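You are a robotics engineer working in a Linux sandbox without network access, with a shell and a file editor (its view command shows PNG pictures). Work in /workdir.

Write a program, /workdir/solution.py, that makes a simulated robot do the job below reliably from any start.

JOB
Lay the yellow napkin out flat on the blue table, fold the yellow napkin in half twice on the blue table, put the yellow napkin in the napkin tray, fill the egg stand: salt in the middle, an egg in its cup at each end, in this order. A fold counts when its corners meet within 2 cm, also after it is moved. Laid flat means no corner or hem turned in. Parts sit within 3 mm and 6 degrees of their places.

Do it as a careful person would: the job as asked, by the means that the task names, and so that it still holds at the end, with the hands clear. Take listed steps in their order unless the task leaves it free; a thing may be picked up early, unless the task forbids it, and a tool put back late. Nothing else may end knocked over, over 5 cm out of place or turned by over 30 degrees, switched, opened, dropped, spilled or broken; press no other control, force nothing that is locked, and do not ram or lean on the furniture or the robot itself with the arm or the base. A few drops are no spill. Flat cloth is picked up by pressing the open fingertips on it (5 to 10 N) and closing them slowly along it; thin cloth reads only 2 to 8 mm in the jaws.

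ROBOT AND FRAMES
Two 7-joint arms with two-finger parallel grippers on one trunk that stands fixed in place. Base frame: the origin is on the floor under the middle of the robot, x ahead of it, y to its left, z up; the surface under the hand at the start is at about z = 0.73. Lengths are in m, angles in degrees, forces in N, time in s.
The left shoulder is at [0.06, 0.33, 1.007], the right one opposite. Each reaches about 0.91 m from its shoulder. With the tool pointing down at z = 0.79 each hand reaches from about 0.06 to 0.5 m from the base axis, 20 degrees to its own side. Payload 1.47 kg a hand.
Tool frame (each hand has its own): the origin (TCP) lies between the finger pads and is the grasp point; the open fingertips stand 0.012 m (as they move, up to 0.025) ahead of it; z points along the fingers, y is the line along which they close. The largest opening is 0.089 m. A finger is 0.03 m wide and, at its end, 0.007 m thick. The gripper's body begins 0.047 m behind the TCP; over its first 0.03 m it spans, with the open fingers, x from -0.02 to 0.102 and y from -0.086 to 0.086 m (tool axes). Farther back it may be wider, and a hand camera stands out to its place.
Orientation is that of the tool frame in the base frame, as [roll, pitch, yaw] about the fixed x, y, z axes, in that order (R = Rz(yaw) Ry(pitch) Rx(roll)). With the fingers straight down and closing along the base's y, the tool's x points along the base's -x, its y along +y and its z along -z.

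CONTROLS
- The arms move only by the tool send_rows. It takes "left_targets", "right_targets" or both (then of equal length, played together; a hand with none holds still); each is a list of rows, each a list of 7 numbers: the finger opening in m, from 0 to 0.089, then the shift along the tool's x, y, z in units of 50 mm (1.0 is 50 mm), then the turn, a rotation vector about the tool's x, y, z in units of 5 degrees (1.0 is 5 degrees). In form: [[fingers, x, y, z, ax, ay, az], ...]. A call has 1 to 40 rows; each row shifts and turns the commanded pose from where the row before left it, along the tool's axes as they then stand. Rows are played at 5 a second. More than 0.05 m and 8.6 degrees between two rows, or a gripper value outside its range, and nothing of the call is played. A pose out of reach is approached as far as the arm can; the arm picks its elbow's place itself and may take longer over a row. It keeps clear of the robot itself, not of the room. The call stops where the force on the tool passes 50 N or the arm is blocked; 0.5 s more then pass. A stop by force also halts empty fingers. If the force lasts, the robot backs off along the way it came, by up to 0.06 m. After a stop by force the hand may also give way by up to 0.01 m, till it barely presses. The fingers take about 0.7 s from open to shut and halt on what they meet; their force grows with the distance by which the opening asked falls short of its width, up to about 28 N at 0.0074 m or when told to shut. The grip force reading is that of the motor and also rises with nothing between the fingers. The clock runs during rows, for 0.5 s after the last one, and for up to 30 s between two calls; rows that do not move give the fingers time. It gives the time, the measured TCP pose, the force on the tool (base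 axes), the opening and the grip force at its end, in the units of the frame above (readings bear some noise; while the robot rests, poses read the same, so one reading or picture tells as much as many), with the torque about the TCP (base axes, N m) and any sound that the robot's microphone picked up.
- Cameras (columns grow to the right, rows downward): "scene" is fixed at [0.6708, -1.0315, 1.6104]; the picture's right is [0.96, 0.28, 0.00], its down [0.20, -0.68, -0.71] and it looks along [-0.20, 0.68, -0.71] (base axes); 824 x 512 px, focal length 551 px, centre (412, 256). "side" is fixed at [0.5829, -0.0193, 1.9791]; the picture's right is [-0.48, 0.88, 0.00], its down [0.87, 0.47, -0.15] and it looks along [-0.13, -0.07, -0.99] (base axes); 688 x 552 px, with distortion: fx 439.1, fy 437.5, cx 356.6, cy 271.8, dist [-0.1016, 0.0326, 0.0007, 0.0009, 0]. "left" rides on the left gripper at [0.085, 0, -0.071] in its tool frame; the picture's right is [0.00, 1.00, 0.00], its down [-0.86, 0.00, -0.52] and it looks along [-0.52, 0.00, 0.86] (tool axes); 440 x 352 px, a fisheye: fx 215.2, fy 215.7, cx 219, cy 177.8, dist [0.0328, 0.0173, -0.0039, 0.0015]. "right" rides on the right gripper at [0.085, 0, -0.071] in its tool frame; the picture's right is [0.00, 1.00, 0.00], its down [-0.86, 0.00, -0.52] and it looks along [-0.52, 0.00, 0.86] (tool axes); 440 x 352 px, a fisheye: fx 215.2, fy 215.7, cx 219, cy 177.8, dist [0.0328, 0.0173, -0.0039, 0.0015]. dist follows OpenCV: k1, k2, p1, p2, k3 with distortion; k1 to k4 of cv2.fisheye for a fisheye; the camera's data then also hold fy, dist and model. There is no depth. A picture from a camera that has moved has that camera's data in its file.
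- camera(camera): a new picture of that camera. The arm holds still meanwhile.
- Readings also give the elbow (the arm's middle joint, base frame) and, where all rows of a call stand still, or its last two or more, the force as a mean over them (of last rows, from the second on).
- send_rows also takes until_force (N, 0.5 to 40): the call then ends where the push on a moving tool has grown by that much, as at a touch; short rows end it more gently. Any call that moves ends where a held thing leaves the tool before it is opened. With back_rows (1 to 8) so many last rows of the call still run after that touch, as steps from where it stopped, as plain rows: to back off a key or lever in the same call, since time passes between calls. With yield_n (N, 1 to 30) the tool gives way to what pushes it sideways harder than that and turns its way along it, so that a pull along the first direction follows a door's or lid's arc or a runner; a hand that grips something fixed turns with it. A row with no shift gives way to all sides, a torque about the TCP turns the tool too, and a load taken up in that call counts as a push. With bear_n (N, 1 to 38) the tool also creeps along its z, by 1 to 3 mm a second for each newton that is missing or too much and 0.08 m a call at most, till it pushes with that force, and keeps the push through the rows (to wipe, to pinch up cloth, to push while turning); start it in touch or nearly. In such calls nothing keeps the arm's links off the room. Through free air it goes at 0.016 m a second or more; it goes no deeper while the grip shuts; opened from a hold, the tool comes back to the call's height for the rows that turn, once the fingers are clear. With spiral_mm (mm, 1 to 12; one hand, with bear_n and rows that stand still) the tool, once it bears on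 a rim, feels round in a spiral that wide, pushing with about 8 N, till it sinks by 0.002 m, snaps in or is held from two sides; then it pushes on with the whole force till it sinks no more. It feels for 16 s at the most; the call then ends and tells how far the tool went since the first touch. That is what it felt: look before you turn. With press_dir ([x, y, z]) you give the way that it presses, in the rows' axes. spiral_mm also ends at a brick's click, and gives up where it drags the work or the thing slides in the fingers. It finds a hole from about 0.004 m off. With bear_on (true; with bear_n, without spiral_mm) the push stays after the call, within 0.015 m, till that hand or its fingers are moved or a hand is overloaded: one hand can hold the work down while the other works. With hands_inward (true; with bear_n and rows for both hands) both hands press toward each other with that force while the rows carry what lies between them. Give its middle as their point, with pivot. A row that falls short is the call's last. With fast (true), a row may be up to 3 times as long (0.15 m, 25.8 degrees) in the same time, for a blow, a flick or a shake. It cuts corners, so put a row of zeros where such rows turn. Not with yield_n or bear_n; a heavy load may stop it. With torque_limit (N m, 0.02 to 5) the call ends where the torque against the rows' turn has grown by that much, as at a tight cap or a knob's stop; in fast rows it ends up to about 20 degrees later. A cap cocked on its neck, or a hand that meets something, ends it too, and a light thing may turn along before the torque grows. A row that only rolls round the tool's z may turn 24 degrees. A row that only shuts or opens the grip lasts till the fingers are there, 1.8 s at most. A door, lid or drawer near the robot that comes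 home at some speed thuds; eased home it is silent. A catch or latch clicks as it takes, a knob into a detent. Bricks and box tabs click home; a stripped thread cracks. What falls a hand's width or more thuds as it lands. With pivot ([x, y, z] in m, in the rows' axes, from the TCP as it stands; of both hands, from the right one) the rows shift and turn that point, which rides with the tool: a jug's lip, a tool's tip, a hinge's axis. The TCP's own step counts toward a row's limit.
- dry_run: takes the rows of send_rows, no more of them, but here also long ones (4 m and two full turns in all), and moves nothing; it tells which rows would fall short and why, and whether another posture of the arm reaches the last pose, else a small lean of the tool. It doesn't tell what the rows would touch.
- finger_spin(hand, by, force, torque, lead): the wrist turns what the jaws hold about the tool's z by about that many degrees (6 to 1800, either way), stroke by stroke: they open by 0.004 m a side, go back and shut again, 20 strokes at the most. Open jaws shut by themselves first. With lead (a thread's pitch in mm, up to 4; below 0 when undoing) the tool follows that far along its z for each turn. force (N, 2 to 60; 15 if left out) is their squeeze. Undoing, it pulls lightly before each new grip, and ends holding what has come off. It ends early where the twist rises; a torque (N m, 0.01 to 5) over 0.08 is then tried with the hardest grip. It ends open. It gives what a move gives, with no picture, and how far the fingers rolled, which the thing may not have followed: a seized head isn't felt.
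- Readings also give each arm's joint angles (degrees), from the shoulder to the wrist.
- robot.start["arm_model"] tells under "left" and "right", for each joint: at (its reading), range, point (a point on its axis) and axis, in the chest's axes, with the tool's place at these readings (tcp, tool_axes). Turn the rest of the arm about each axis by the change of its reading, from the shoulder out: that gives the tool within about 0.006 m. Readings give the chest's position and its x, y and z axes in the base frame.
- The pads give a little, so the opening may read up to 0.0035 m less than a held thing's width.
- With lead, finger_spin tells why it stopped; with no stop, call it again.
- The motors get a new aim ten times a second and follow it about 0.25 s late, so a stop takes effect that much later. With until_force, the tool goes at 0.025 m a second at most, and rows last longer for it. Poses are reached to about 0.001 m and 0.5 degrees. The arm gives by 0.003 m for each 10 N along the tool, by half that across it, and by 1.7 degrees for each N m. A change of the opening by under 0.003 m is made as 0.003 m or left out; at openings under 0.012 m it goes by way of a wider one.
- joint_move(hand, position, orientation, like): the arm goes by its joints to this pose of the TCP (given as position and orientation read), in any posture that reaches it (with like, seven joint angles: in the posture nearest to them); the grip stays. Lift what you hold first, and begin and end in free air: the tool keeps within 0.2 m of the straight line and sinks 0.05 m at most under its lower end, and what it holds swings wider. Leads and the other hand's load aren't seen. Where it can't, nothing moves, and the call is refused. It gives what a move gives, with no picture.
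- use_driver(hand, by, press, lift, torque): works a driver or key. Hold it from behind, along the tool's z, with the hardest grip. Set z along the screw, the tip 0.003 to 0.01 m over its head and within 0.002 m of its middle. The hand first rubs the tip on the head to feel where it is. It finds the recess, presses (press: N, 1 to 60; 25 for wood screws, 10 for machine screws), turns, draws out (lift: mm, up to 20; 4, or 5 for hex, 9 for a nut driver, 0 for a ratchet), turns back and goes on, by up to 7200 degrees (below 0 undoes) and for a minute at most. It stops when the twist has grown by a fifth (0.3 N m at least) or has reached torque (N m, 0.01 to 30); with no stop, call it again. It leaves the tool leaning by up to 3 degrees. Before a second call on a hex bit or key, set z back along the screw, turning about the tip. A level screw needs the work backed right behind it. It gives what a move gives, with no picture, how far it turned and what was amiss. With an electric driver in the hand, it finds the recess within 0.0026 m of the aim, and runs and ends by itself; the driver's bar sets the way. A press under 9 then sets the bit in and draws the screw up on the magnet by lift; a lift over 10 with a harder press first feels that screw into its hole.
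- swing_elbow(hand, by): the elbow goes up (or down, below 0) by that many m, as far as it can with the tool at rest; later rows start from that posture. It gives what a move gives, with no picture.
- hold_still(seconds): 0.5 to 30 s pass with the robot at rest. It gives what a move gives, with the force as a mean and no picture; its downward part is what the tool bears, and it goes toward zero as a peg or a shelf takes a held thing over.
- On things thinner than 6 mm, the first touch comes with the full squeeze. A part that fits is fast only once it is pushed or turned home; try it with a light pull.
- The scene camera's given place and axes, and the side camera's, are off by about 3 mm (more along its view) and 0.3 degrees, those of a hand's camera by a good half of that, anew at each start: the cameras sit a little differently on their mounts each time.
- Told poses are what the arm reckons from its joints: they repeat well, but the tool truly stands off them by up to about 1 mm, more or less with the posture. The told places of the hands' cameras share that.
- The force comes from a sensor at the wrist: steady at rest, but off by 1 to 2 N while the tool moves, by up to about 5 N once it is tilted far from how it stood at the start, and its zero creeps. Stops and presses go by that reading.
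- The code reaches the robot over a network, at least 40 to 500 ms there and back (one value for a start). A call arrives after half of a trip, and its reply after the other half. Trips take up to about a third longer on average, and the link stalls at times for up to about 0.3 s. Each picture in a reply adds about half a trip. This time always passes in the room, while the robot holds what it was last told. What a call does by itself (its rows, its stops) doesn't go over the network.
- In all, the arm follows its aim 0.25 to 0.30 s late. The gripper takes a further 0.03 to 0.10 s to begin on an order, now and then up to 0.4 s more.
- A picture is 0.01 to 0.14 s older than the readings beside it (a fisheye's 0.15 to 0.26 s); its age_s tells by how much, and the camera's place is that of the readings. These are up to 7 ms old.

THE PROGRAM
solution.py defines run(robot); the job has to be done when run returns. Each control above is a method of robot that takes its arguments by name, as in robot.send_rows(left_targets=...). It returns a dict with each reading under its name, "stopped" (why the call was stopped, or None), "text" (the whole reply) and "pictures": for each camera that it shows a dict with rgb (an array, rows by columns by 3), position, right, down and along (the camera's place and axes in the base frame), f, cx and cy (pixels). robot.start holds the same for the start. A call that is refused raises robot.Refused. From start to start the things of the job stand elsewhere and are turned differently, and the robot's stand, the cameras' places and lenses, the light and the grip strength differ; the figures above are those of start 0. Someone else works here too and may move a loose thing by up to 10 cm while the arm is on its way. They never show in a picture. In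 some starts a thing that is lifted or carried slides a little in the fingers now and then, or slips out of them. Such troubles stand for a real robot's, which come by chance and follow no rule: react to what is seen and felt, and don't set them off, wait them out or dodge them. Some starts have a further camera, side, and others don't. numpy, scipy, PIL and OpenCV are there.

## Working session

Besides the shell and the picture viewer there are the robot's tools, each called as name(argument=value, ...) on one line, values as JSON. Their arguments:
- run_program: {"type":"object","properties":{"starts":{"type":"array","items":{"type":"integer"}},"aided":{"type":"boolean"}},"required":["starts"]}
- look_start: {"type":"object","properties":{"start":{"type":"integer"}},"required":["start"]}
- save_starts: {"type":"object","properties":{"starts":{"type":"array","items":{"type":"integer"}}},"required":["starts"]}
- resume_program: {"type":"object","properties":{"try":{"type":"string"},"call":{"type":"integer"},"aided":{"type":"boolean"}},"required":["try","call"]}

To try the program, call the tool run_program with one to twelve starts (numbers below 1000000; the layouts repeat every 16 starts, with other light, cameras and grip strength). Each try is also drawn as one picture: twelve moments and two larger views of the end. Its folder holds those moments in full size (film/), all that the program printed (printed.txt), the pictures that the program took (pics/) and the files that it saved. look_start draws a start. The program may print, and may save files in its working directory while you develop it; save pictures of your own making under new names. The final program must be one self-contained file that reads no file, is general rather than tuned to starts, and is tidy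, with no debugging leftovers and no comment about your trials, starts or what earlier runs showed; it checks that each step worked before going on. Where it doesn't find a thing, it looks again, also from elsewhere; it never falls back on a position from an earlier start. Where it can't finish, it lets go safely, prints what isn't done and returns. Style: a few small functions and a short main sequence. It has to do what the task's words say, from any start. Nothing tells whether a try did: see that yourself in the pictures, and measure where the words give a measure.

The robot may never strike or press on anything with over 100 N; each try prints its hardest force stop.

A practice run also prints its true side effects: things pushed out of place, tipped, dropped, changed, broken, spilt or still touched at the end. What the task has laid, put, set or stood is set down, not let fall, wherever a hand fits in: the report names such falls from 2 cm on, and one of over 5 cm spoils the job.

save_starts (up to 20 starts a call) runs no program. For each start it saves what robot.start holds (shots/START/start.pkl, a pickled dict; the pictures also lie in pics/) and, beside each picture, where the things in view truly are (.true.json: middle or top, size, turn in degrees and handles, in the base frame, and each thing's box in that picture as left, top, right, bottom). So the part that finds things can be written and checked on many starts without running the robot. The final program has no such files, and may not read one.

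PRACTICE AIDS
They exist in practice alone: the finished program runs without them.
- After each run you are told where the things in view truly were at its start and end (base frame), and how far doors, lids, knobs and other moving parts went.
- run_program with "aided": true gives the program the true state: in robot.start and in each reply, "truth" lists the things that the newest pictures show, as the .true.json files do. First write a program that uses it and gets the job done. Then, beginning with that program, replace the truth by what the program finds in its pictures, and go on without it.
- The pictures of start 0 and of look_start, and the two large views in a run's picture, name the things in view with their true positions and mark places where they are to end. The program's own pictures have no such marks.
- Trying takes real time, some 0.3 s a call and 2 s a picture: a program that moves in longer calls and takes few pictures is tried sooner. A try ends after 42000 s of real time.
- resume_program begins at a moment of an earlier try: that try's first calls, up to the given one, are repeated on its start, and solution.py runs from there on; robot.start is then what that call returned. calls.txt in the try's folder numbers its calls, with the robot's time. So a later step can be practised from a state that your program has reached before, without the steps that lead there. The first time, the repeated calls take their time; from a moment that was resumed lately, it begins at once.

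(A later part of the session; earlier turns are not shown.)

```bash
cd /workdir; cat src/c_vision.py src/f_napkin.py src/y_debug.py src/z_main.py
```

```text
# ---------------------------------------------------------------- pictures

def project(pic, points):
    """Pixel (column, row) of base-frame points in a hand camera's fisheye picture."""
    v = np.asarray(points, float) - pic['position']
    x, y, z = v @ pic['right'], v @ pic['down'], v @ pic['along']
    r = np.maximum(np.hypot(x, y), 1e-9)
    angle = np.arctan2(r, z)
    scale = angle * np.polyval([*pic['dist'][::-1], 1], angle ** 2) / r
    return np.stack([pic['cx'] + pic['f'] * scale * x, pic['cy'] + pic['fy'] * scale * y], -1) - 0.5


def log_colours(pic):
    r, g, b = np.log(cv2.GaussianBlur(pic['rgb'].astype(np.float32), (0, 0), 0.6) + 4).transpose(2, 0, 1)
    return np.dstack([r - g, g - b, g])


def table_hue(pic):
    """Redness and yellowness of the table, the bluest wide surface in a picture from well above it."""
    upper = log_colours(pic)[:210, 60:380].reshape(-1, 3)
    upper = upper[upper[:, 2] > np.log(55), :2]
    return np.median(upper[upper.sum(1) < np.percentile(upper.sum(1), 10) + 0.15], 0)


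def tints(pic):
    """Per pixel, against the table's blue: redness, yellowness and brightness (log ratios)."""
    colours = log_colours(pic)
    upper = colours[:210, 60:380].reshape(-1, 3)
    off = np.abs(upper[:, :2] - pic['hue']).sum(1) + (upper[:, 2] < np.log(55))
    return colours - np.r_[pic['hue'], np.median(upper[off <= max(0.08, np.percentile(off, 3)), 2])].astype(np.float32)


class Overhead:
    """A picture laid onto a level plane: rows run along x, columns along y."""

    def __init__(self, pic, centre, half, z=TABLE, cell=0.001):
        self.cell, self.origin, self.z, self.lens = cell, np.asarray(centre[:2]) - half, z, pic['position']
        self.pic = pic  # debug
        count = np.round(2 * np.broadcast_to(half, 2) / cell).astype(int)
        self.xy = self.origin + cell * np.moveaxis(np.indices(count), 0, -1)
        self.uv = project(pic, np.dstack([self.xy, np.full(count, z)])).astype(np.float32)
        self.red, self.yellow, self.light = cv2.remap(tints(pic), self.uv, None, cv2.INTER_LINEAR,
                                                      borderValue=(0, 0, -9)).transpose(2, 0, 1)

    def sample(self, image, xy):
        return ndimage.map_coordinates(image, np.moveaxis((xy - self.origin) / self.cell, -1, 0), order=1)

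    def silhouette(self, points):
        """The polygon, counterclockwise, that a convex body covers in this view."""
        rays = points - self.lens
        flat = (self.lens + rays * (self.z - self.lens[2]) / rays[:, 2:])[:, :2]
        return flat[cv2.convexHull(flat.astype(np.float32), returnPoints=False)[:, 0]]

    def covered(self, polygon, margin=0.0):
        mask = np.zeros(self.red.shape, np.uint8)
        cv2.fillPoly(mask, [np.round((polygon - self.origin) / self.cell).astype(np.int32)[:, ::-1]], 1)
        return morph(mask, cv2.MORPH_DILATE, round(margin / self.cell))


def disc(radius):
    return cv2.getStructuringElement(cv2.MORPH_ELLIPSE, (2 * radius + 1,) * 2)


def morph(mask, operation, radius):
    return cv2.morphologyEx(mask.astype(np.uint8), operation, disc(radius)) > 0


def napkin_mask(view):
    yellow = morph((view.yellow > 0.42) & (view.yellow > 1.6 * view.red) & (view.light > -1.2), cv2.MORPH_OPEN, 2)
    wood = morph((view.red > 0.33) & (view.yellow < 1.35 * view.red), cv2.MORPH_OPEN, 4)
    pale = (view.red + view.yellow > 0.25) & (view.light > -0.7) & ~morph(wood, cv2.MORPH_DILATE, 3)
    rim = view.red + view.yellow > 0.45 * cv2.dilate(view.red + view.yellow, disc(3))
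    mask = morph(yellow | (pale & rim & morph(yellow, cv2.MORPH_DILATE, 16)), cv2.MORPH_CLOSE, 2)
    labels, count = ndimage.label(morph(mask, cv2.MORPH_OPEN, 1))
    if count == 0:
        return mask
    return ndimage.binary_fill_holes(labels == 1 + np.argmax(ndimage.sum(yellow, labels, range(1, count + 1))))


def trace(view, mask):
    """The mask's outline in the base frame, counterclockwise, a point every millimetre."""
    ring = max(cv2.findContours(mask.astype(np.uint8), cv2.RETR_EXTERNAL, cv2.CHAIN_APPROX_NONE)[0], key=len)
    ring = ndimage.gaussian_filter1d(view.origin + view.cell * ring[:, 0, ::-1], 1.2, axis=0, mode='wrap')
    ring = ring if cv2.contourArea(ring.astype(np.float32), True) > 0 else ring[::-1]
    return resample(ring)


def resample(polygon, count=None):
    """Evenly spaced points round a polygon: so many, or one every millimetre."""
    closed = np.r_[polygon, polygon[:1]]
    way = np.r_[0, np.cumsum(np.linalg.norm(np.diff(closed, axis=0), axis=1))]
    stops = np.linspace(0, way[-1], count or max(3, round(way[-1] / 0.001)), endpoint=False)
    return np.stack([np.interp(stops, way, closed[:, k]) for k in (0, 1)], 1)


def cross(a, b):
    return a[..., 0] * b[..., 1] - a[..., 1] * b[..., 0]


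# ---------------------------------------------------------------- reading the napkin

STRIPE = 0.025
STRIPE_MARGINS = (0.017, 0.042)         # between the outer stripes and their hems
INSET = 0.015                           # from a corner to the middle of the fingers

# A place to pinch: its index on the rim, how surely it is a corner of the cloth, and how far it stands out.
Site = collections.namedtuple('Site', 'index xy inward corner tip')


def normal(v):
    return np.array([-v[1], v[0]])


def meeting(p, u, q, v):
    """Where the line through p along u meets the line through q along v."""
    return p + u * cross(q - p, v) / cross(u, v)


class Outline:
    """The napkin as seen from above: its rim, counterclockwise, and its white stripes."""

    def __init__(self, view, mask):
        self.view, self.rim = view, trace(view, mask)
        self.middle = view.xy[mask].mean(0)
        self.spread = cv2.contourArea(self.rim.astype(np.float32)) / CLOTH ** 2
        self.white = (view.yellow < 0.66 * np.percentile(view.yellow[mask], 70)).astype(np.float32)
        back, ahead = self.rim - np.roll(self.rim, 14, 0), np.roll(self.rim, -14, 0) - self.rim
        self.bend = np.degrees(np.arctan2(cross(back, ahead), (back * ahead).sum(1)))
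        self.tips = np.flatnonzero((self.bend == ndimage.maximum_filter1d(self.bend, 25, mode='wrap')) & (self.bend > 33))

    def nearest(self, xy):
        return self.rim[np.linalg.norm(self.rim - xy, axis=1).argmin()]

    def walk(self, i, way):
        return self.rim[(i + way * np.arange(400)) % len(self.rim)]

    def stripe_beside(self, points, inward):
        """How well a stripe runs along these points at one of the margins that it keeps from a hem."""
        near = np.linspace(0.002, 0.006, 3)
        margins = np.add.outer(STRIPE_MARGINS, (-0.002, 0, 0.002)).reshape(-1, 1, 1, 1)
        inner, outer = (self.view.sample(self.white, points + (margins + offsets[:, None, None]) * inward).mean((1, 2))
                        for offsets in (np.r_[near, STRIPE - near], np.r_[-near, STRIPE + near]))
        return (inner - outer).max()

    def corner(self, i):
        """How surely a tip is a corner of the cloth: square, with a stripe along one of its hems."""
        ahead, back = self.walk(i, 1), self.walk(i, -1)
        flanks = unit(ahead[40] - ahead[8]), unit(back[40] - back[8])
        if abs(flanks[0] @ flanks[1]) > 0.32:
            return 0.0
        apex = meeting(ahead[8], flanks[0], back[8], flanks[1])
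        match = max(self.stripe_beside(apex + np.outer(np.arange(0.008, 0.06, 0.003), a), b) for a, b in (flanks, flanks[::-1]))
        return ramp(match, 0.45, 0.7) * ramp(np.linalg.norm(apex - self.rim[i]), 0.016, 0.007)

    def hem(self, i, j):
        """How surely the rim from i to j is one hem: straight, with the stripes beside it or square to it."""
        count, chord = (j - i) % len(self.rim), self.rim[j] - self.rim[i]
        straight = ramp(np.linalg.norm(chord) * 1000 / max(count, 1), 0.88, 0.96)
        if not straight or not 80 < count < 370:
            return 0.0
        points, inward = self.walk(i, 1)[6:count - 6:4], normal(unit(chord))
        band = self.view.sample(self.white, points + np.arange(0.005, 0.05, 0.004)[:, None, None] * inward)
        square = band.mean(0).var() / (band.var() + 0.02)
        return straight * max(0.15, ramp(self.stripe_beside(points, inward), 0.25, 0.6), 0.8 * ramp(square, 0.4, 0.7))

    def sites(self):
        sites, step = [], round(INSET * 1000)
        for i in self.tips:
            ahead, back, corner, tip = self.walk(i, 1), self.walk(i, -1), self.corner(i), ramp(self.bend[i], 30, 100)
            sites += [Site(i, flank[step], way * normal(unit(flank[42] - flank[6])), corner, 0.6 * tip) for way, flank in ((1, ahead), (-1, back))]
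            if self.bend[i] > 55:
                sites.append(Site(i, ahead[0], unit(ahead[25] + back[25] - 2 * ahead[0]), corner, tip))
        for i in range(0, len(self.rim), 18):
            if np.abs(np.roll(self.bend, 16 - i)[:33]).max() < 33:
                sites.append(Site(i, self.rim[i], normal(unit(self.walk(i, 1)[14] - self.walk(i, -1)[14])), 0.0, 0.0))
        return sites

    def worth(self, a, b):
        """How much holding these two sites promises to open the napkin, and whether they end one whole hem."""
        a, b = (a, b) if (b.index - a.index) % len(self.rim) < len(self.rim) / 2 else (b, a)
        chord, hem = self.rim[b.index] - self.rim[a.index], self.hem(a.index, b.index)
        length, across = np.linalg.norm(chord), ramp(min(s.inward @ normal(unit(chord)) for s in (a, b)), 0.5, 0.9)
        whole = hem * across * ramp(length, CLOTH - 0.03, CLOTH - 0.012) * (length < CLOTH + 0.015) * ramp(min(a.tip, b.tip), 0.2, 0.4)
        doubled = hem * min(a.corner, b.corner) * (length < CLOTH - 0.03)
        ends = sum(0.8 * s.corner + 0.3 * s.tip for s in (a, b)) * (1 - 0.7 * doubled)
        return ends + min(length, 0.33) / 0.3 + (1.5 * hem + 2 * whole) * (0.7 + 0.3 * across), whole > 0.3

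    def quadrangle(self):
        """The corners of the four lines that fit the rim best, counterclockwise."""
        rough = cv2.boxPoints(cv2.minAreaRect(self.rim.astype(np.float32)))
        rough = rough[::1 if cross(rough[1] - rough[0], rough[2] - rough[1]) > 0 else -1]
        lines = []
        for a, b in zip(rough, np.roll(rough, -1, 0)):
            share = (self.rim - a) @ (b - a) / ((b - a) @ (b - a))
            side = self.rim[(np.abs(share - 0.5) < 0.36) & (cross(unit(b - a), self.rim - self.middle) < 0)]
            lines.append(cv2.fitLine(side.astype(np.float32), cv2.DIST_L1, 0, 1e-4, 1e-3).reshape(2, 2))
        return np.array([meeting(p, u, q, v) for (u, p), (v, q) in zip(np.roll(lines, 1, 0), lines)], float)

    def facing(self, way):
        """The corners, counterclockwise, beginning with the side that faces this way."""
        corners = self.quadrangle()
        sides = np.roll(corners, -1, 0) - corners
        return np.roll(corners, -np.argmax([cross(way, unit(side)) for side in sides]), 0)

    def sides(self):
        corners = self.quadrangle()
        return np.linalg.norm(np.roll(corners, -1, 0) - corners, axis=1)

    def blunt(self):
        return np.array([np.linalg.norm(self.rim - corner, axis=1).min() for corner in self.quadrangle()])

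    def is_flat(self, slack=0.0):
        return self.spread > 0.95 - 3 * slack and self.sides().min() > CLOTH - 0.016 - slack and self.blunt().max() < 0.009 + slack

    def misfit(self, folds):
        """How far the rim is from the rectangle that so many true folds leave."""
        excess = np.sort(self.sides()) - CLOTH / np.repeat([1 + (folds > 0), 1 + (folds > 1)], 2) - 0.003
        return max(excess.max(), -0.6 * excess.min(), self.blunt().max(), 0.1 * (0.97 - self.spread * 2 ** folds))


def aside(hand, xy):
    return at((0.38, xy[1] + SIDE[hand] * 0.3), 1.06), down(270 * SIDE[hand]), OPEN


def view_napkin(arms, table, xy):
    """Looks from above, and again from elsewhere while the napkin is not wholly in view."""
    others = [table.spot(0.2, 0.5), table.spot(0.2, 0.25), table.spot(0.2, 0.75)]
    for attempt in range(5):
        xy = np.clip(xy, table.spot(0.1, 0.8), table.spot(0.26, 0.25))
        arms.settle({'right': eye(xy, 0.42, -270), 'left': aside('left', (0, min(xy[1], table.left - 0.4)))})
        view = Overhead(arms.picture('right'), xy, 0.32)
        mask = napkin_mask(view) & (view.xy[..., 0] > table.front - 0.03)
        if mask.sum() < 3000:
            xy = others[attempt % 3]
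            continue
        outline = Outline(view, mask)
        note(arms, outline)
        if np.abs(outline.rim[:, 1] - xy[1]).max() < 0.22 or np.abs(outline.middle[1] - xy[1]) < 0.03:
            return outline
        xy = outline.middle
    raise Failed('the napkin is not in view')


def calibrate_right(arms, xy):
    """Finds how the right camera sits on its mount: its error turns with the hand, the napkin does not."""
    views = []
    for yaw, half in ((-90, 0.1), (-270, 0.085)):
        p = at(np.clip(xy, (0.4, -0.4), (0.52, -0.1)) + 0.085 * heading(yaw), 1.06)
        arms.travel({'right': (p, down(yaw), OPEN)})
        views.append(Overhead(arms.picture('right'), xy, half).yellow)
    match = ndimage.zoom(cv2.matchTemplate(*views, cv2.TM_CCOEFF_NORMED), 121 / 31, order=3)
    shift = (np.array(np.unravel_index(match.argmax(), match.shape)) - 60) / 4000
    if match.max() > 0.8:
        arms.lens_offset['right'] += down(-270).T @ at(shift, 0) / 2
    log('lens right', arms.lens_offset['right'] * 1000, match.max())


def near_corner(arms, hand, expected, way):
    """The napkin's corner beside this hand, at the end from which this way leads; None if it is not near the place."""
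    view = Overhead(arms.picture(hand), expected, 0.11)
    inward, steps = -SIDE[hand] * normal(way), np.arange(-0.05, 0.08, 0.001)
    cloth = view.sample(napkin_mask(view).astype(np.float32), expected + steps[:, None, None] * way + steps[:, None] * inward) > 0.5
    i, j = np.unravel_index(np.where(cloth, np.add.outer(steps, steps), 1).argmin(), cloth.shape)
    if min(i, j) < 10 or max(i, j) > 90:
        return None
    return expected + np.median(steps[cloth[:, j + 8:j + 36].argmax(0)]) * way + np.median(steps[cloth[i + 8:i + 32].argmax(1)]) * inward


def is_unmoved(arms, hand, outline, xy):
    """Whether this hand's camera shows the napkin's rim near this place where the outline has it."""
    view = Overhead(arms.picture(hand), xy, 0.09)
    drawn, near = view.covered(outline.rim), np.linalg.norm(view.xy - xy, axis=-1) < 0.045
    seen = napkin_mask(view) & near
    overlap = (drawn & seen).sum() / (drawn & near | seen).sum()
    log('unmoved', overlap)
    return overlap > 0.6

# ---- debugging
ARMS = []
NOTES = [0]
RNG = []
LAST = []


def log(*items):
    def short(v):
        if isinstance(v, (float, np.floating)):
            return f'{v:.3f}'
        if isinstance(v, np.ndarray):
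            return str(np.round(v, 4).tolist())
        if isinstance(v, dict) and 'own_corners' in v:
            return f"own={v['own_corners']} top={v['top_z']} open={v['lies_open']}"
        return v.split('; the commanded')[0][:200] if isinstance(v, str) else str(v)
    with open('log.txt', 'a') as f:
        f.write(f"{ARMS[0].state['time']:6.1f} " + ' '.join(short(v) for v in items) + '\n')


def napkin(arms, fresh=False):
    if fresh:
        arms.state.update(arms.robot.camera(camera='scene'))
    t = arms.state.get('truth') or []
    found = [o for o in (t['things'] if isinstance(t, dict) else t) if o['name'] == 'yellow napkin']
    return found[0] if found else None


SCENES = [(.67, -1.03), (.76, -1.04), (.48, .76), (.62, .54), (.76, .59), (.15, -.87), (.75, -.92), (.71, .47), (.5, 1.14), (.01, .42), (.7, .74), (.63, 1.24), (.72, -.97), (.72, -.93), (.61, .96), (.76, .96)]


def layout():
    return int(np.linalg.norm(np.array(SCENES) - ARMS[0].robot.start['pictures']['scene']['position'][:2], axis=1).argmin())


def inspect(arms, o):
    if not 0.2 < o.spread < 0.35:
        return
    corner = o.facing(-heading(0))[0]
    p = at(corner + 0.085 * heading(180), 0.81)
    arms.travel({'left': (at(p, 0.95), down(180), OPEN), 'right': aside('right', o.middle)}, {'left': (p, down(180), OPEN)})
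    NOTES[0] += 1
    pic = arms.picture('left')
    view = Overhead(pic, corner + (0.02, -0.02), 0.06, TABLE + 0.005, 0.00025)
    im = np.ascontiguousarray(cv2.remap(pic['rgb'], view.uv, None, cv2.INTER_CUBIC)[::-1, ::-1, ::-1])
    c = truth(arms, 'close')
    for q in c:
        q = (view.lens + (q - view.lens) * (view.z - view.lens[2]) / (q[2] - view.lens[2]))[:2]
        cv2.circle(im, tuple(int(round(x)) for x in (np.array(im.shape[1::-1]) - 1 - (q - view.origin)[::-1] / view.cell)), 3, (0, 255, 0), -1)
    cv2.putText(im, str(round(1000 * spatial.distance.pdist(c).max())), (5, 470), 0, 1, (0, 0, 0), 2)
    cv2.imwrite(f'close_{NOTES[0]:02d}.png', im)
    arms.travel({'left': (at(p, 0.95),)}, {'left': aside('left', o.middle)})


def truth(arms, tag):
    n = napkin(arms, True)
    if n:
        c = np.array(n['own_corners'])
        log('TRUTH', tag, 'apart', round(1000 * spatial.distance.pdist(c).max()), n)
        return c


def shot(arms, hand, tag):
    NOTES[0] += 1
    im = cv2.resize(arms.picture(hand)['rgb'][20:290, 70:370, ::-1], None, fx=2, fy=2, interpolation=cv2.INTER_CUBIC)
    cv2.imwrite(f'shot_{NOTES[0]:02d}_{tag}.png', im)


def mark(o, bar):
    name, im, px = LAST
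    for g in bar.grips:
        cv2.arrowedLine(im, px(g.start - g.site.inward * g.opening / 2), px(g.start + g.site.inward * g.opening / 2), (0, 0, 255) if g.hand == 'right' else (255, 0, 0), 3, tipLength=.3)
    cv2.imwrite(name, im)


def peek(arms, hands, tag):
    NOTES[0] += 1
    crops = [arms.picture(h)['rgb'][140:290, 145:295, ::-1] for h in hands]
    im = cv2.resize(np.hstack(crops + [np.zeros_like(crops[0])] * (2 - len(crops))), None, fx=2, fy=2, interpolation=cv2.INTER_CUBIC)
    cv2.putText(im, f"{arms.state['time']:.0f} {tag} {[round(arms.width(h) * 1000, 1) for h in hands]}", (5, 290), 0, .8, (0, 255, 0), 2)
    cv2.imwrite(f'peek_{NOTES[0]:02d}_{tag}.png', im)


def note(arms, o):
    pic = o.view.pic
    view = Overhead(pic, o.view.xy.mean((0, 1)), 0.26)
    im = np.ascontiguousarray(cv2.remap(pic['rgb'], view.uv, None, cv2.INTER_CUBIC)[::-1, ::-1, ::-1])
    px = lambda p: tuple(int(round(x)) for x in (np.array(im.shape[1::-1]) - 1 - (np.asarray(p[:2]) - view.origin)[::-1] / view.cell))
    for i in o.tips:
        if o.corner(i) > 0:
            cv2.putText(im, f'{o.corner(i):.1f}', px(o.rim[i]), 0, .7, (255, 255, 255), 2)
    n = napkin(arms, True)
    for p in n['own_corners'] if n else []:
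        cv2.drawMarker(im, px(p), (0, 255, 0), 0, 12, 2)
    cv2.putText(im, f"t={arms.state['time']:.0f} a={o.spread:.2f}", (5, 510), 0, 1, (0, 0, 0), 2)
    NOTES[0] += 1
    cv2.imwrite(f'nap_{NOTES[0]:02d}.png', im)
    LAST[:] = f'nap_{NOTES[0]:02d}.png', im, px
    log('view', NOTES[0], o.spread, np.round(o.sides(), 3), np.round(o.blunt() * 1000), n)
    log('quad', o.quadrangle())
    log('joints', *(np.round(arms.state[h + '_joint angles']).astype(int) for h in HANDS))


def note_things(arms, view, found, merit):
    pic = [p for p in arms.state['pictures'].values()][-1]
    im = np.ascontiguousarray(cv2.remap(pic['rgb'], view.uv, None, cv2.INTER_CUBIC)[..., ::-1])
    names = {'cup': 'egg cup', 'egg': 'boiled egg', 'salt': 'salt shaker', 'holder': 'pulp egg holder', 'stand': 'egg stand', 'tray': 'tray'}
    NOTES[0] += 1
    for t in found:
        cv2.polylines(im, [np.round((view.silhouette(t.body()) - view.origin) / view.cell * 8).astype(np.int32)[:, ::-1]], True, (0, 0, 255), 1, cv2.LINE_AA, 3)
        T = arms.state.get('truth') or []
        T = [o.get('centre', o.get('top')) for o in (T['things'] if isinstance(T, dict) else T) if o['name'] == names[t.kind]]
        error = min((t.xy - c[:2] for c in T), key=np.linalg.norm) * 1000 if T else None
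        log('seen', NOTES[0], t.kind, t.xy, t.foot, 'lying' if t.lying else '', round(t.yaw), merit, 'err', None if error is None else np.round(error, 1))
    cv2.imwrite(f'thing_{NOTES[0]:02d}.png', im[::-1, ::-1])


def seated(arms):
    T = arms.state.get('truth') or []
    T = T['things'] if isinstance(T, dict) else T
    stand = [o['centre'] for o in T if o['name'] == 'egg stand']
    if not stand:
        return 'no stand in truth'
    rel = lambda o: np.round((np.array(o['centre']) - stand[0]) * 1000).astype(int).tolist()[:2]
    return ' '.join(f"{o['name'].split()[-1]}{rel(o)}z{o['foot_top_z'][0]}t{o['tilt']}".replace(' ', '') for o in T
                    if o['name'] in ('egg cup', 'boiled egg', 'salt shaker') and abs(rel(o)[0]) < 40)


def run(robot):
    arms = Arms(robot)
    ARMS.append(arms)
    try:
        table = Table(arms)
        patch = choose_patch(table)
        log('PATCH', patch.centre, patch.yaw, 'front', table.front, 'tray', table.one('tray').xy, table.one('tray').yaw)
        calibrate(arms, table)
        clear_patch(arms, table, patch)
        calibrate_right(arms, view_napkin(arms, table, patch.centre).middle)
        table.survey(arms, {'right': ['tray']})
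        stow(arms, table, patch, fold_napkin(arms, table, patch))
        truth(arms, 'in')
        if arms.state['time'] < 450:
            fill_stand(arms, table)
            truth(arms, 'end')
    except Exception:
        import traceback
        log(*traceback.format_exc().split('\n')[-6:])
```

```bash
cd /workdir; cat src/e_place.py; cat dev/t_flow.py
```

```text
# ---------------------------------------------------------------- the table and what stands on it

SMALL = ['stand', 'holder', 'egg', 'egg', 'cup', 'cup', 'salt']
CLEAR = 0.865                                             # TCP height that passes over everything


def eye(xy, height, yaw):
    """The pose from which a hand's camera sees a place clear of its own fingers."""
    return at(xy + heading(yaw) * (0.085 - 0.27 * height), TABLE + height - 0.071), down(yaw), OPEN


class Table:
    """The table's front and left edges, and the rigid things on it."""

    def __init__(self, arms):
        arms.travel({h: ((0.33, 0.27 * SIDE[h], 1.08), down(0), OPEN) for h in HANDS})
        self.front, self.left = table_edges(arms.picture('left'))
        self.things = []
        self.survey(arms, {'left': SMALL, 'right': ['tray']})

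    def spot(self, from_front, from_left):
        return np.array([self.front + from_front, self.left - from_left])

    def all(self, kind):
        return [t for t in self.things if t.kind == kind]

    def one(self, kind):
        return self.all(kind)[0]

    def on_top(self, xy):
        return (xy[..., 0] > self.front - 0.005) & (xy[..., 0] < self.front + 0.55) & (np.abs(self.left - 0.51 - xy[..., 1]) < 0.5)

    def survey(self, arms, wanted):
        """Finds the kinds wanted of each hand's camera, from further places if need be."""
        middles = {'left': self.spot(0.18, 0.23), 'right': self.spot(0.23, 0.76)}
        for shift, yaw in (((0, 0), 0), ((0.02, 0), 90), ((-0.04, 0.08), 45), ((0.04, 0.14), 135)):
            arms.travel({h: eye(middles[h] + np.multiply(shift, (1, -SIDE[h])), 0.4, yaw * SIDE[h]) for h in wanted})
            for hand, kinds in wanted.items():
                view = Overhead(arms.picture(hand), middles[hand], 0.34)
                self.things = [t for t in self.things if t.kind not in kinds]
                self.things += find(view, kinds, self.on_top(view.xy), self.things)
            wanted = {h: kinds for h, kinds in wanted.items() if any(len(self.all(k)) < kinds.count(k) for k in kinds)}
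            if not wanted:
                return
        raise Failed('not everything was found on the table')

    def room(self, xy, skip=None):
        """Free table around these places."""
        return np.min([t.gap(xy) for t in self.things if t is not skip], 0)

    def leeway(self, points, skip=()):
        """How near these points in space come to the things, or to the cabinet at the table's left end."""
        beside = lambda t: np.abs(t.gap(points[:, :2]) + 0.003) - 0.003 if t.kind == 'tray' else t.gap(points[:, :2])
        gaps = [np.maximum(beside(t), points[:, 2] - t.top()) for t in self.things if t not in skip]
        return np.min([*gaps, np.maximum(self.left - points[:, 1], points[:, 2] - 0.9)])

    def floor(self, xy, margin, skip=()):
        """The height of what lies under these places, or within the margin of them."""
        return np.max([np.where(t.gap(xy) < margin, t.top(), TABLE) for t in self.things if t not in skip], 0)


class Patch:
    """A square of table for the napkin, with its own axes: away from the robot, and to the left."""

    def __init__(self, centre, yaw):
        self.centre, self.yaw = np.asarray(centre), yaw
        self.away, self.left = heading(yaw), heading(yaw + 90)
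        self.corners = box(centre, (CLOTH, CLOTH), yaw)

    def point(self, away, left):
        return self.centre + away * self.away + left * self.left


def choose_patch(table):
    """The best place for the open napkin between the things that have to stay."""
    centres = table.spot(0, 0) + np.mgrid[0.175:0.28:0.01, -0.58:-0.36:0.005].reshape(2, -1).T
    fixed = np.concatenate([resample(box(t.xy, BLOCKS[t.kind], t.yaw), 40) for t in table.things if t.kind in BLOCKS])
    loose = np.array([t.xy for t in table.things if t.kind not in BLOCKS])
    choices = []
    for yaw in range(-16, 17, 4):
        outside = lambda points: np.abs((points - centres[:, None]) @ np.c_[heading(yaw), heading(yaw + 90)]).max(-1) - CLOTH / 2
        depth = box((0, 0), (CLOTH, CLOTH), yaw)[:, 0].max()
        room, edge = outside(fixed).min(1), centres[:, 0] - depth - table.front
        merit = (np.minimum(room, 0.02) + 0.2 * np.minimum(room, 0.05) + np.minimum(edge, 0.02) - 0.0002 * abs(yaw)
                 - 0.002 * (outside(loose) < 0.06).sum(1) - 0.15 * np.maximum(0, centres[:, 0] + depth - 0.68))
        choices.append((merit.max(), Patch(centres[merit.argmax()], yaw)))
    return best(choices)[1]


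# ---------------------------------------------------------------- moving cups, eggs and salt

DEPTH = {'cup': 0.009, 'egg': 0.018, 'salt': 0.017}       # of a thing's waist ahead of the TCP
SQUEEZE = 0.006
RIMS = {'salt': (TABLE + 0.02, 0.0165), 'cup': (TABLE + 0.02, 0.019), 'egg': (TABLE + 0.0575, 0.025)}     # of what takes each
PROBES = np.array([(0, 0, 0), (1.6, 0, 0), (-1.6, 0, 0), (0, 1.4, 0), (0, -1.4, 0), (3.2, 0, 0), (-3.2, 0, 0)]) / 1000


def rise(arms):
    return {'left': (at(arms.position('left'), max(CLEAR, arms.position('left')[2])),)}


def look_down(arms, xy, yaw=180):
    """A picture from the left camera, right above this place."""
    p = at(xy + 0.085 * heading(yaw), CLEAR)
    arms.travel(rise(arms), {'left': (p, reaching('left', p, yaw), 0.02)}, {})
    return arms.picture('left')


def find_rim(arms, table, kind, index, yaw=180):
    """The middle of the hole or cup in the stand that is to take this kind; looks for the stand anew if it is not there."""
    for attempt in range(3):
        stand = table.one('stand')
        hole = holes(stand)[index]
        merit, centre = fit_circle(look_down(arms, hole, yaw), hole, *RIMS[kind])
        log('rim', kind, index, merit, (centre - hole) * 1000)
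        if merit > 0.68:
            stand.xy += centre - hole
            return centre
        table.survey(arms, {'left': SMALL})
    raise Failed(f'the place for the {kind} in the egg stand is not to be seen')


def calibrate(arms, table):
    """Finds how the left camera sits on its mount: its error turns with the hand, the stand does not."""
    first, second = (find_rim(arms, table, 'salt', 0, yaw) for yaw in (90, 270))
    if np.linalg.norm(second - first) < 0.014:
        arms.lens_offset['left'] += down(90).T @ at(second - first, 0) / 2
    log('lens', arms.lens_offset['left'] * 1000)


def locate(arms, table, thing):
    """Fits a thing closely from right above it, following it if it has moved; False if it is not seen."""
    others, loose = [t for t in table.things if t is not thing], [t for t in table.things if t.kind in RADIUS]
    for attempt in range(4):
        aim, pic = thing.xy, look_down(arms, thing.xy)
        view = Overhead(pic, aim, 0.2, thing.waist()[2])
        guesses = [thing] + find(view, [thing.kind], table.on_top(view.xy) & (np.linalg.norm(view.xy - aim, axis=-1) < 0.15), others)
        merit, found = best(fit_from_above(pic, guess, table.floor(guess.xy, 0, loose)) for guess in guesses)
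        note_things(arms, view, [found], merit)
        vars(thing).update(vars(found))
        if np.linalg.norm(thing.xy - aim) < 0.009:
            return merit > 0.5
    return False


def still_there(arms, thing):
    view = Overhead(arms.picture('left'), thing.xy, 0.09, thing.waist()[2])
    contrast, seen = refine(view, likeness(view, thing.kind), thing)
    log('still', contrast, (seen.xy - thing.xy) * 1000)
    return contrast > 0.15 and np.linalg.norm(seen.xy - thing.xy) < 0.008


def grasp_pose(thing, yaw, lean=0):
    """The left hand's pose for a thing, leaning over its top by so much if it lies."""
    axes = reaching('left', thing.waist() + UP * 0.02, yaw) @ turn((0, 1, 0), -lean)
    return thing.waist() + axes @ (0.006 * (lean > 0 and thing.kind == 'egg'), 0, -DEPTH[thing.kind]), axes


def grasp_yaw(table, thing, skip=None):
    """The yaw at which the left hand has the most room at a thing."""
    beneath = [t for t in table.things if t is skip or t.gap(thing.xy) < 0]

    def merit(yaw):
        p, axes = grasp_pose(thing, yaw)
        return min(0.02, table.leeway(hand_points(p, axes, 2 * RADIUS[thing.kind] + 0.022), beneath)) - 0.05 * abs(axes[2, 1]) - 2e-5 * abs(yaw - 135)
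    return max([yaw for yaw in thing.yaw % 180 + np.array([0, 180]) if yaw < 325] if thing.lying else range(30, 271, 15), key=merit)


class Hold:
    """A thing in the left hand, and the hand's pose in that thing's own axes."""

    def __init__(self, arms, thing):
        hand = arms.axes('left')
        offset = hand.T @ (arms.position('left') - thing.waist()) * (1, 0, 1)
        self.arms, self.thing, self.axes = arms, thing, thing.axes().T @ hand
        self.offset, self.body = self.axes @ offset, (thing.body() - thing.waist()) @ hand - offset

    def pose(self, goal):
        return goal.waist() + goal.axes() @ self.offset, goal.axes() @ self.axes

    def firm(self):
        return abs(self.arms.width('left') - 2 * RADIUS[self.thing.kind]) < SQUEEZE - 0.0017


def release(arms, thing):
    """Lets a thing slide out of the fingers before they open wide and rise."""
    arms.move({'left': (None, None, arms.width('left') + 0.003), 'rows': 2}, {'rows': 4},
              {'left': (None, None, 2 * RADIUS[thing.kind] + 0.015)}, {'rows': 2},
              {'left': (arms.position('left') + UP * 0.03,), 'step': 0.015}, rise(arms))


def hover(arms, thing, p, axes):
    arms.move({'left': (at(p, CLEAR), axes)},
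              {'left': (at(p, max(0.82, thing.top() + 0.035)), None, 2 * RADIUS[thing.kind] + 0.022)}, {'rows': 2})


def grasp(arms, thing, p, axes):
    """Comes down round a thing and takes it; None if the fingers meet something on the way or do not hold it."""
    arms.move({'left': (p, axes)}, {'rows': 1}, step=0.005, until_force=6)
    if arms.position('left')[2] < p[2] + (0.02 if thing.lying else 0.005):
        arms.move({'left': (None, None, 2 * RADIUS[thing.kind] - SQUEEZE)})
        hold = Hold(arms, thing)
        log('picked', thing.kind, arms.width('left'), arms.state['left_grasp_force'], arms.position('left') - p)
        if hold.firm():
            return hold
    release(arms, thing)


def pick(arms, table, thing, lean=0):
    """Looks closely and takes a thing; None if that fails."""
    for attempt in range(3):
        if not locate(arms, table, thing):
            return None
        yaw = (thing.yaw + 180) % 360 if lean and thing.lying else grasp_yaw(table, thing)
        pose = grasp_pose(thing, yaw, lean * thing.lying)
        hover(arms, thing, *pose)
        if still_there(arms, thing):
            thing.yaw = thing.yaw if thing.lying else yaw
            return grasp(arms, thing, *pose)


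def carry(arms, table, hold, goal):
    """Takes what is held to just above the goal, no higher than the things on the way demand."""
    start, end = (pack('left', *pose, arms.grip['left']) for pose in ((arms.position('left'), arms.axes('left')), hold.pose(goal)))
    poses = [unpack(v) for v in np.linspace(start, end, 6 + int(np.linalg.norm((end - start)[:3]) / 0.02))]
    bodies = [np.r_[p + hold.body @ axes.T, hand_points(p, axes, opening)] for p, axes, opening in poses]
    lifts = [(table.floor(body[:, :2], 0.012, [hold.thing]) + 0.017 - body[:, 2]).max() for body in bodies]
    lifts = ndimage.maximum_filter1d(np.maximum(lifts, 0.008), 3)
    arms.move(*({'left': (p + UP * lift, axes)} for (p, axes, _), lift in zip(poses, lifts)), step=0.025)


def lower(arms, hold, goal, shift):
    """Lowers what is held till it touches; gives how high above the goal that was."""
    p, axes = hold.pose(goal)
    p = p + axes @ shift
    arms.move({'left': (at(p, arms.position('left')[2] + 0.003 * shift.any()), axes)}, {'rows': 1})
    arms.move({'left': (p - UP * 0.012,)}, step=0.0025, until_force=3)
    log('lower', goal.kind, shift * 1000, (arms.position('left') - p) * 1000, arms.width('left'))
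    return arms.position('left')[2] - p[2]


def put(arms, table, hold, goal):
    """Sets down what is held. If it does not go into its hole, after some feeling about, it is set aside instead."""
    snug = goal.foot > TABLE and goal.kind != 'egg'
    slack, high = 0.005 if snug else 0.018, np.inf
    carry(arms, table, hold, goal)
    for shift in PROBES if snug else PROBES[:1]:
        if hold.firm() and high > slack:
            high = lower(arms, hold, goal, shift)
    held = hold.firm()
    if held and goal.foot > TABLE and not -0.006 < high < slack:
        put(arms, table, hold, spare_place(table, hold.thing))
        return False
    if held:
        vars(hold.thing).update(vars(goal))
    release(arms, goal)
    return held


def free_spot(table, merit):
    """The place on the table that the left hand reaches with the most merit."""
    grid = np.mgrid[table.front + 0.04:0.68:0.01, table.left - 0.55:table.left - 0.06:0.01].reshape(2, -1).T
    return grid[np.argmax(merit(grid) + in_reach('left', np.c_[grid, np.full(len(grid), 0.78)], down(0)))]


def spare_place(table, thing, patch=None):
    """Somewhere to leave a thing as it is: a standing egg in its holder, the rest on free table outside the patch."""
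    if thing.kind == 'egg' and not thing.lying:
        hole = max(holes(table.one('holder')), key=lambda xy: min(t.gap(xy) for t in table.all('egg') if t is not thing))
        place = Thing('egg', hole, foot=SEATS['holder', 'egg'])
    else:
        def merit(xy):
            room = np.minimum(table.room(xy, thing), gap(patch.corners, xy) - 0.03 if patch else 1)
            return np.minimum(room, 0.06) - 0.01 * np.linalg.norm(xy - thing.xy, axis=1)
        place = Thing(thing.kind, free_spot(table, merit), thing.yaw, lying=thing.lying)
    if not place.lying:
        place.yaw = grasp_yaw(table, place, thing)
    return place


def clear_patch(arms, table, patch):
    """Sets aside what stands in the napkin's way."""
    for attempt in range(10):
        thing = next((t for t in table.things if t.kind in RADIUS and t.foot == TABLE and gap(patch.corners, t.xy) < 0.06), None)
        if thing is None:
            return
        hold = pick(arms, table, thing)
        if hold:
            put(arms, table, hold, spare_place(table, thing, patch))
        table.survey(arms, {'left': SMALL})
    raise Failed('the table is not clear for the napkin')


def bench(table, thing):
    """A place with room for the hand to lean both ways over a thing that lies with its top away from the robot."""
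    def merit(xy):
        room = np.min([table.room(xy + (x, y), thing) for x in np.linspace(-0.1, 0.1, 5) for y in (-0.04, 0, 0.04)], 0)
        reached = in_reach('left', np.c_[xy + (0.01, 0), np.full(len(xy), 0.77)], down(180) @ turn((0, 1, 0), -30))
        room = np.minimum(room, xy[:, 0] - table.front - 0.04)
        return np.minimum(room, 0.04) - 0.02 * np.linalg.norm(xy - thing.xy, axis=1) + reached * (xy[:, 1] < table.left - 0.11)
    return free_spot(table, merit)


def take_upright(arms, table, thing):
    """Takes a thing so that it can be set upright. One that lies is laid on free table and taken with a leaning hand."""
    hold = pick(arms, table, thing)
    if hold and thing.lying:
        hold = put(arms, table, hold, Thing(thing.kind, bench(table, thing), lying=True)) and pick(arms, table, thing, lean=30)
        if hold and thing.kind != 'egg':
            hold = put(arms, table, hold, Thing(thing.kind, thing.xy)) and pick(arms, table, thing)
    return hold


def sits(arms, kind, rim):
    """Whether a thing of this kind shows at this place in the stand, and whether it sits squarely there."""
    pic, z = look_down(arms, rim), SEATS['stand', kind] + WIDEST[kind]
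    view = Overhead(pic, rim, 0.04, z)
    merit, centre = fit_circle(pic, rim, z, RADIUS[kind])
    there = view.sample(likeness(view, kind), rim + 0.7 * RADIUS[kind] * CIRCLE).mean() > 0.35
    log('sits', kind, there, merit, (centre - rim) * 1000, seated(arms))
    return there, there and merit > 0.8 and np.linalg.norm(centre - rim) < 0.003


def lift_out(arms, table, egg):
    """Takes a leaning egg from its cup, with the fingertips above the rim, and leaves it on free table."""
    p, axes = grasp_pose(egg, egg.yaw)
    hover(arms, egg, p, axes)
    hold = grasp(arms, egg, p + UP * 0.0075, axes)
    if not hold:
        raise Failed('an egg leans in its cup')
    put(arms, table, hold, Thing('egg', bench(table, egg), egg.yaw))


def seat(arms, table, kind, index):
    """Brings a thing of this kind to its place in the stand and looks at whether it sits there."""
    rim, stand = find_rim(arms, table, kind, index), table.one('stand')
    choose = max if index == 2 else min
    thing = choose(table.all(kind), key=lambda t: np.linalg.norm(t.xy - holes(stand)[1]))
    hold = take_upright(arms, table, thing)
    if not hold:
        return False
    put(arms, table, hold, Thing(kind, rim, stand.yaw % 180 - 90 * thing.lying, SEATS['stand', kind]))
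    there, square = sits(arms, kind, rim)
    if there:
        vars(thing).update(vars(Thing(kind, rim, stand.yaw % 180 + 90, SEATS['stand', kind])))
    if there and not square and kind == 'egg':
        lift_out(arms, table, thing)
    return square


def fill_stand(arms, table):
    arms.travel({'right': aside('right', (0, table.left - 0.4))})
    table.survey(arms, {'left': SMALL})
    for kind, index in (('salt', 0), ('cup', 1), ('cup', 2), ('egg', 1), ('egg', 2)):
        for attempt in range(5):
            done = seat(arms, table, kind, index)
            log('SEAT', kind, index, done, seated(arms))
            if done:
                break
            table.survey(arms, {'left': ['stand'] + [kind] * SMALL.count(kind)})
        else:
            raise Failed(f'the {kind} is not in its place in the egg stand')
"""napkin flow offline on painted rectangles, for layouts given as args"""
import sys,os,time,glob,traceback
sys.path[:0]=['/workdir','/workdir/dev']
os.makedirs('/tmp/fk',exist_ok=True); os.chdir('/tmp/fk')
import numpy as np,cv2
from fake import Fake
from util import load
from synth import paint
import solution as S, t_room
S.peek=S.shot=S.truth=S.mark=S.note=S.inspect=lambda *a:0
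S.calibrate=S.clear_patch=S.fill_stand=lambda *a:0
over=S.overhang; f1,f2=S.fold_first,S.fold_second
lay,slide,tow,nudge,doubling,nc,spread=S.lay,S.slide,S.tow,S.nudge,S.doubling,S.near_corners,S.spread
if os.environ.get('REDO'): S.SLACKS=(-1,.03)
for i in map(int,sys.argv[1:]):
    os.system('rm -f /tmp/fk/*'); S.ARMS.clear()
    robot=Fake(i,[]); tab=t_room.table(i); patch=S.choose_patch(tab)
    tab.things=[t for t in tab.things if t.kind in S.BLOCKS or S.gap(patch.corners,t.xy)>.06]; tab.survey=lambda *a:0
    N=dict(c=patch.centre.copy(),size=[.31,.33],yaw=patch.yaw,mode='')
    def picture(self,hand):
        base=dict(robot.start['pictures'][hand]); A=self.axes(hand)
        base.update(position=self.position(hand)+A@[.085,0,-.071],right=A@[0,1,0],down=A@[-.856,0,-.517],along=A@[-.517,0,.856],rgb=np.full((352,440,3),(125,160,195),np.uint8))
        base['hue']=S.table_hue(base); p=paint(base,N['c'],N['size'],N['yaw']); self.state['pictures']={hand:p}; return p
    S.Arms.picture=picture
    def mylay(arms,legs):
        lay(arms,legs)
        if N['mode']=='': N.update(size=[.33,.33],c=patch.centre.copy(),yaw=patch.yaw)
        if N['mode']=='stow': N.update(c=tab.one('tray').xy+(.03,0),yaw=tab.one('tray').yaw+8)
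    def myslide(arms,table,o,way,centre,spins):
        s=slide(arms,table,o,way,centre,spins); N.update(c=centre.copy(),yaw=N['yaw']+s)
        N['c'][0]+=max(0,table.front+.02-S.box(N['c'],N['size'],N['yaw'])[:,0].min()); return s
    def mynudge(arms,table,o,yaw,goal,spin,*a):
        ok=nudge(arms,table,o,yaw,goal,spin,*a)
        if ok: N.update(c=goal.copy(),yaw=N['yaw']+spin)
        return ok
    def mydoubling(bar,edge,yaw,out):
        end,legs=doubling(bar,edge,yaw,out); N['next']=dict(c=end+.0825*S.heading(yaw),size=[.165,.33 if bar.span>.2 else .165],yaw=yaw); return end,legs
    def mync(arms,e,w):
        if arms.width('left')<.01: N.update(N['next'])
        return nc(arms,e,w)
    S.fold_first=lambda *a:(N.update(mode='fold'),f1(*a))[1]
    S.fold_second=lambda *a:(N.update(mode='fold'),f2(*a))[1]
    def myover(arms,table,p,o):
        over(arms,table,p,o); e,_=S.choose_lane(table,p,.3,[0]); N.update(c=e+(.165-S.OVERHANG+.001,0),yaw=-90)
    S.overhang=myover; S.front_edge=lambda v,r:r
    S.tow=lambda *a:(N.update(mode='stow'),tow(*a))[1]
    S.spread=lambda *a,**k:(N.update(mode=''),spread(*a,**k))[1]
    S.lay,S.slide,S.nudge,S.doubling,S.near_corners=mylay,myslide,mynudge,mydoubling,mync
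    T=S.Table; S.Table=lambda arms:tab
    t=time.time(); S.run(robot); S.Table=T
    print('== layout',i,round(time.time()-t,1),'s',flush=True)
    os.system("grep -E '%s' log.txt | cut -c1-%d"%(os.environ.get('G','BAR|FOLD|OVERH|Failed|SLIDE|STOW|File|HALF|QUARTER|TRAY|NUDGE|LINE|BLOCKED'),int(os.environ.get('W',200))))
```

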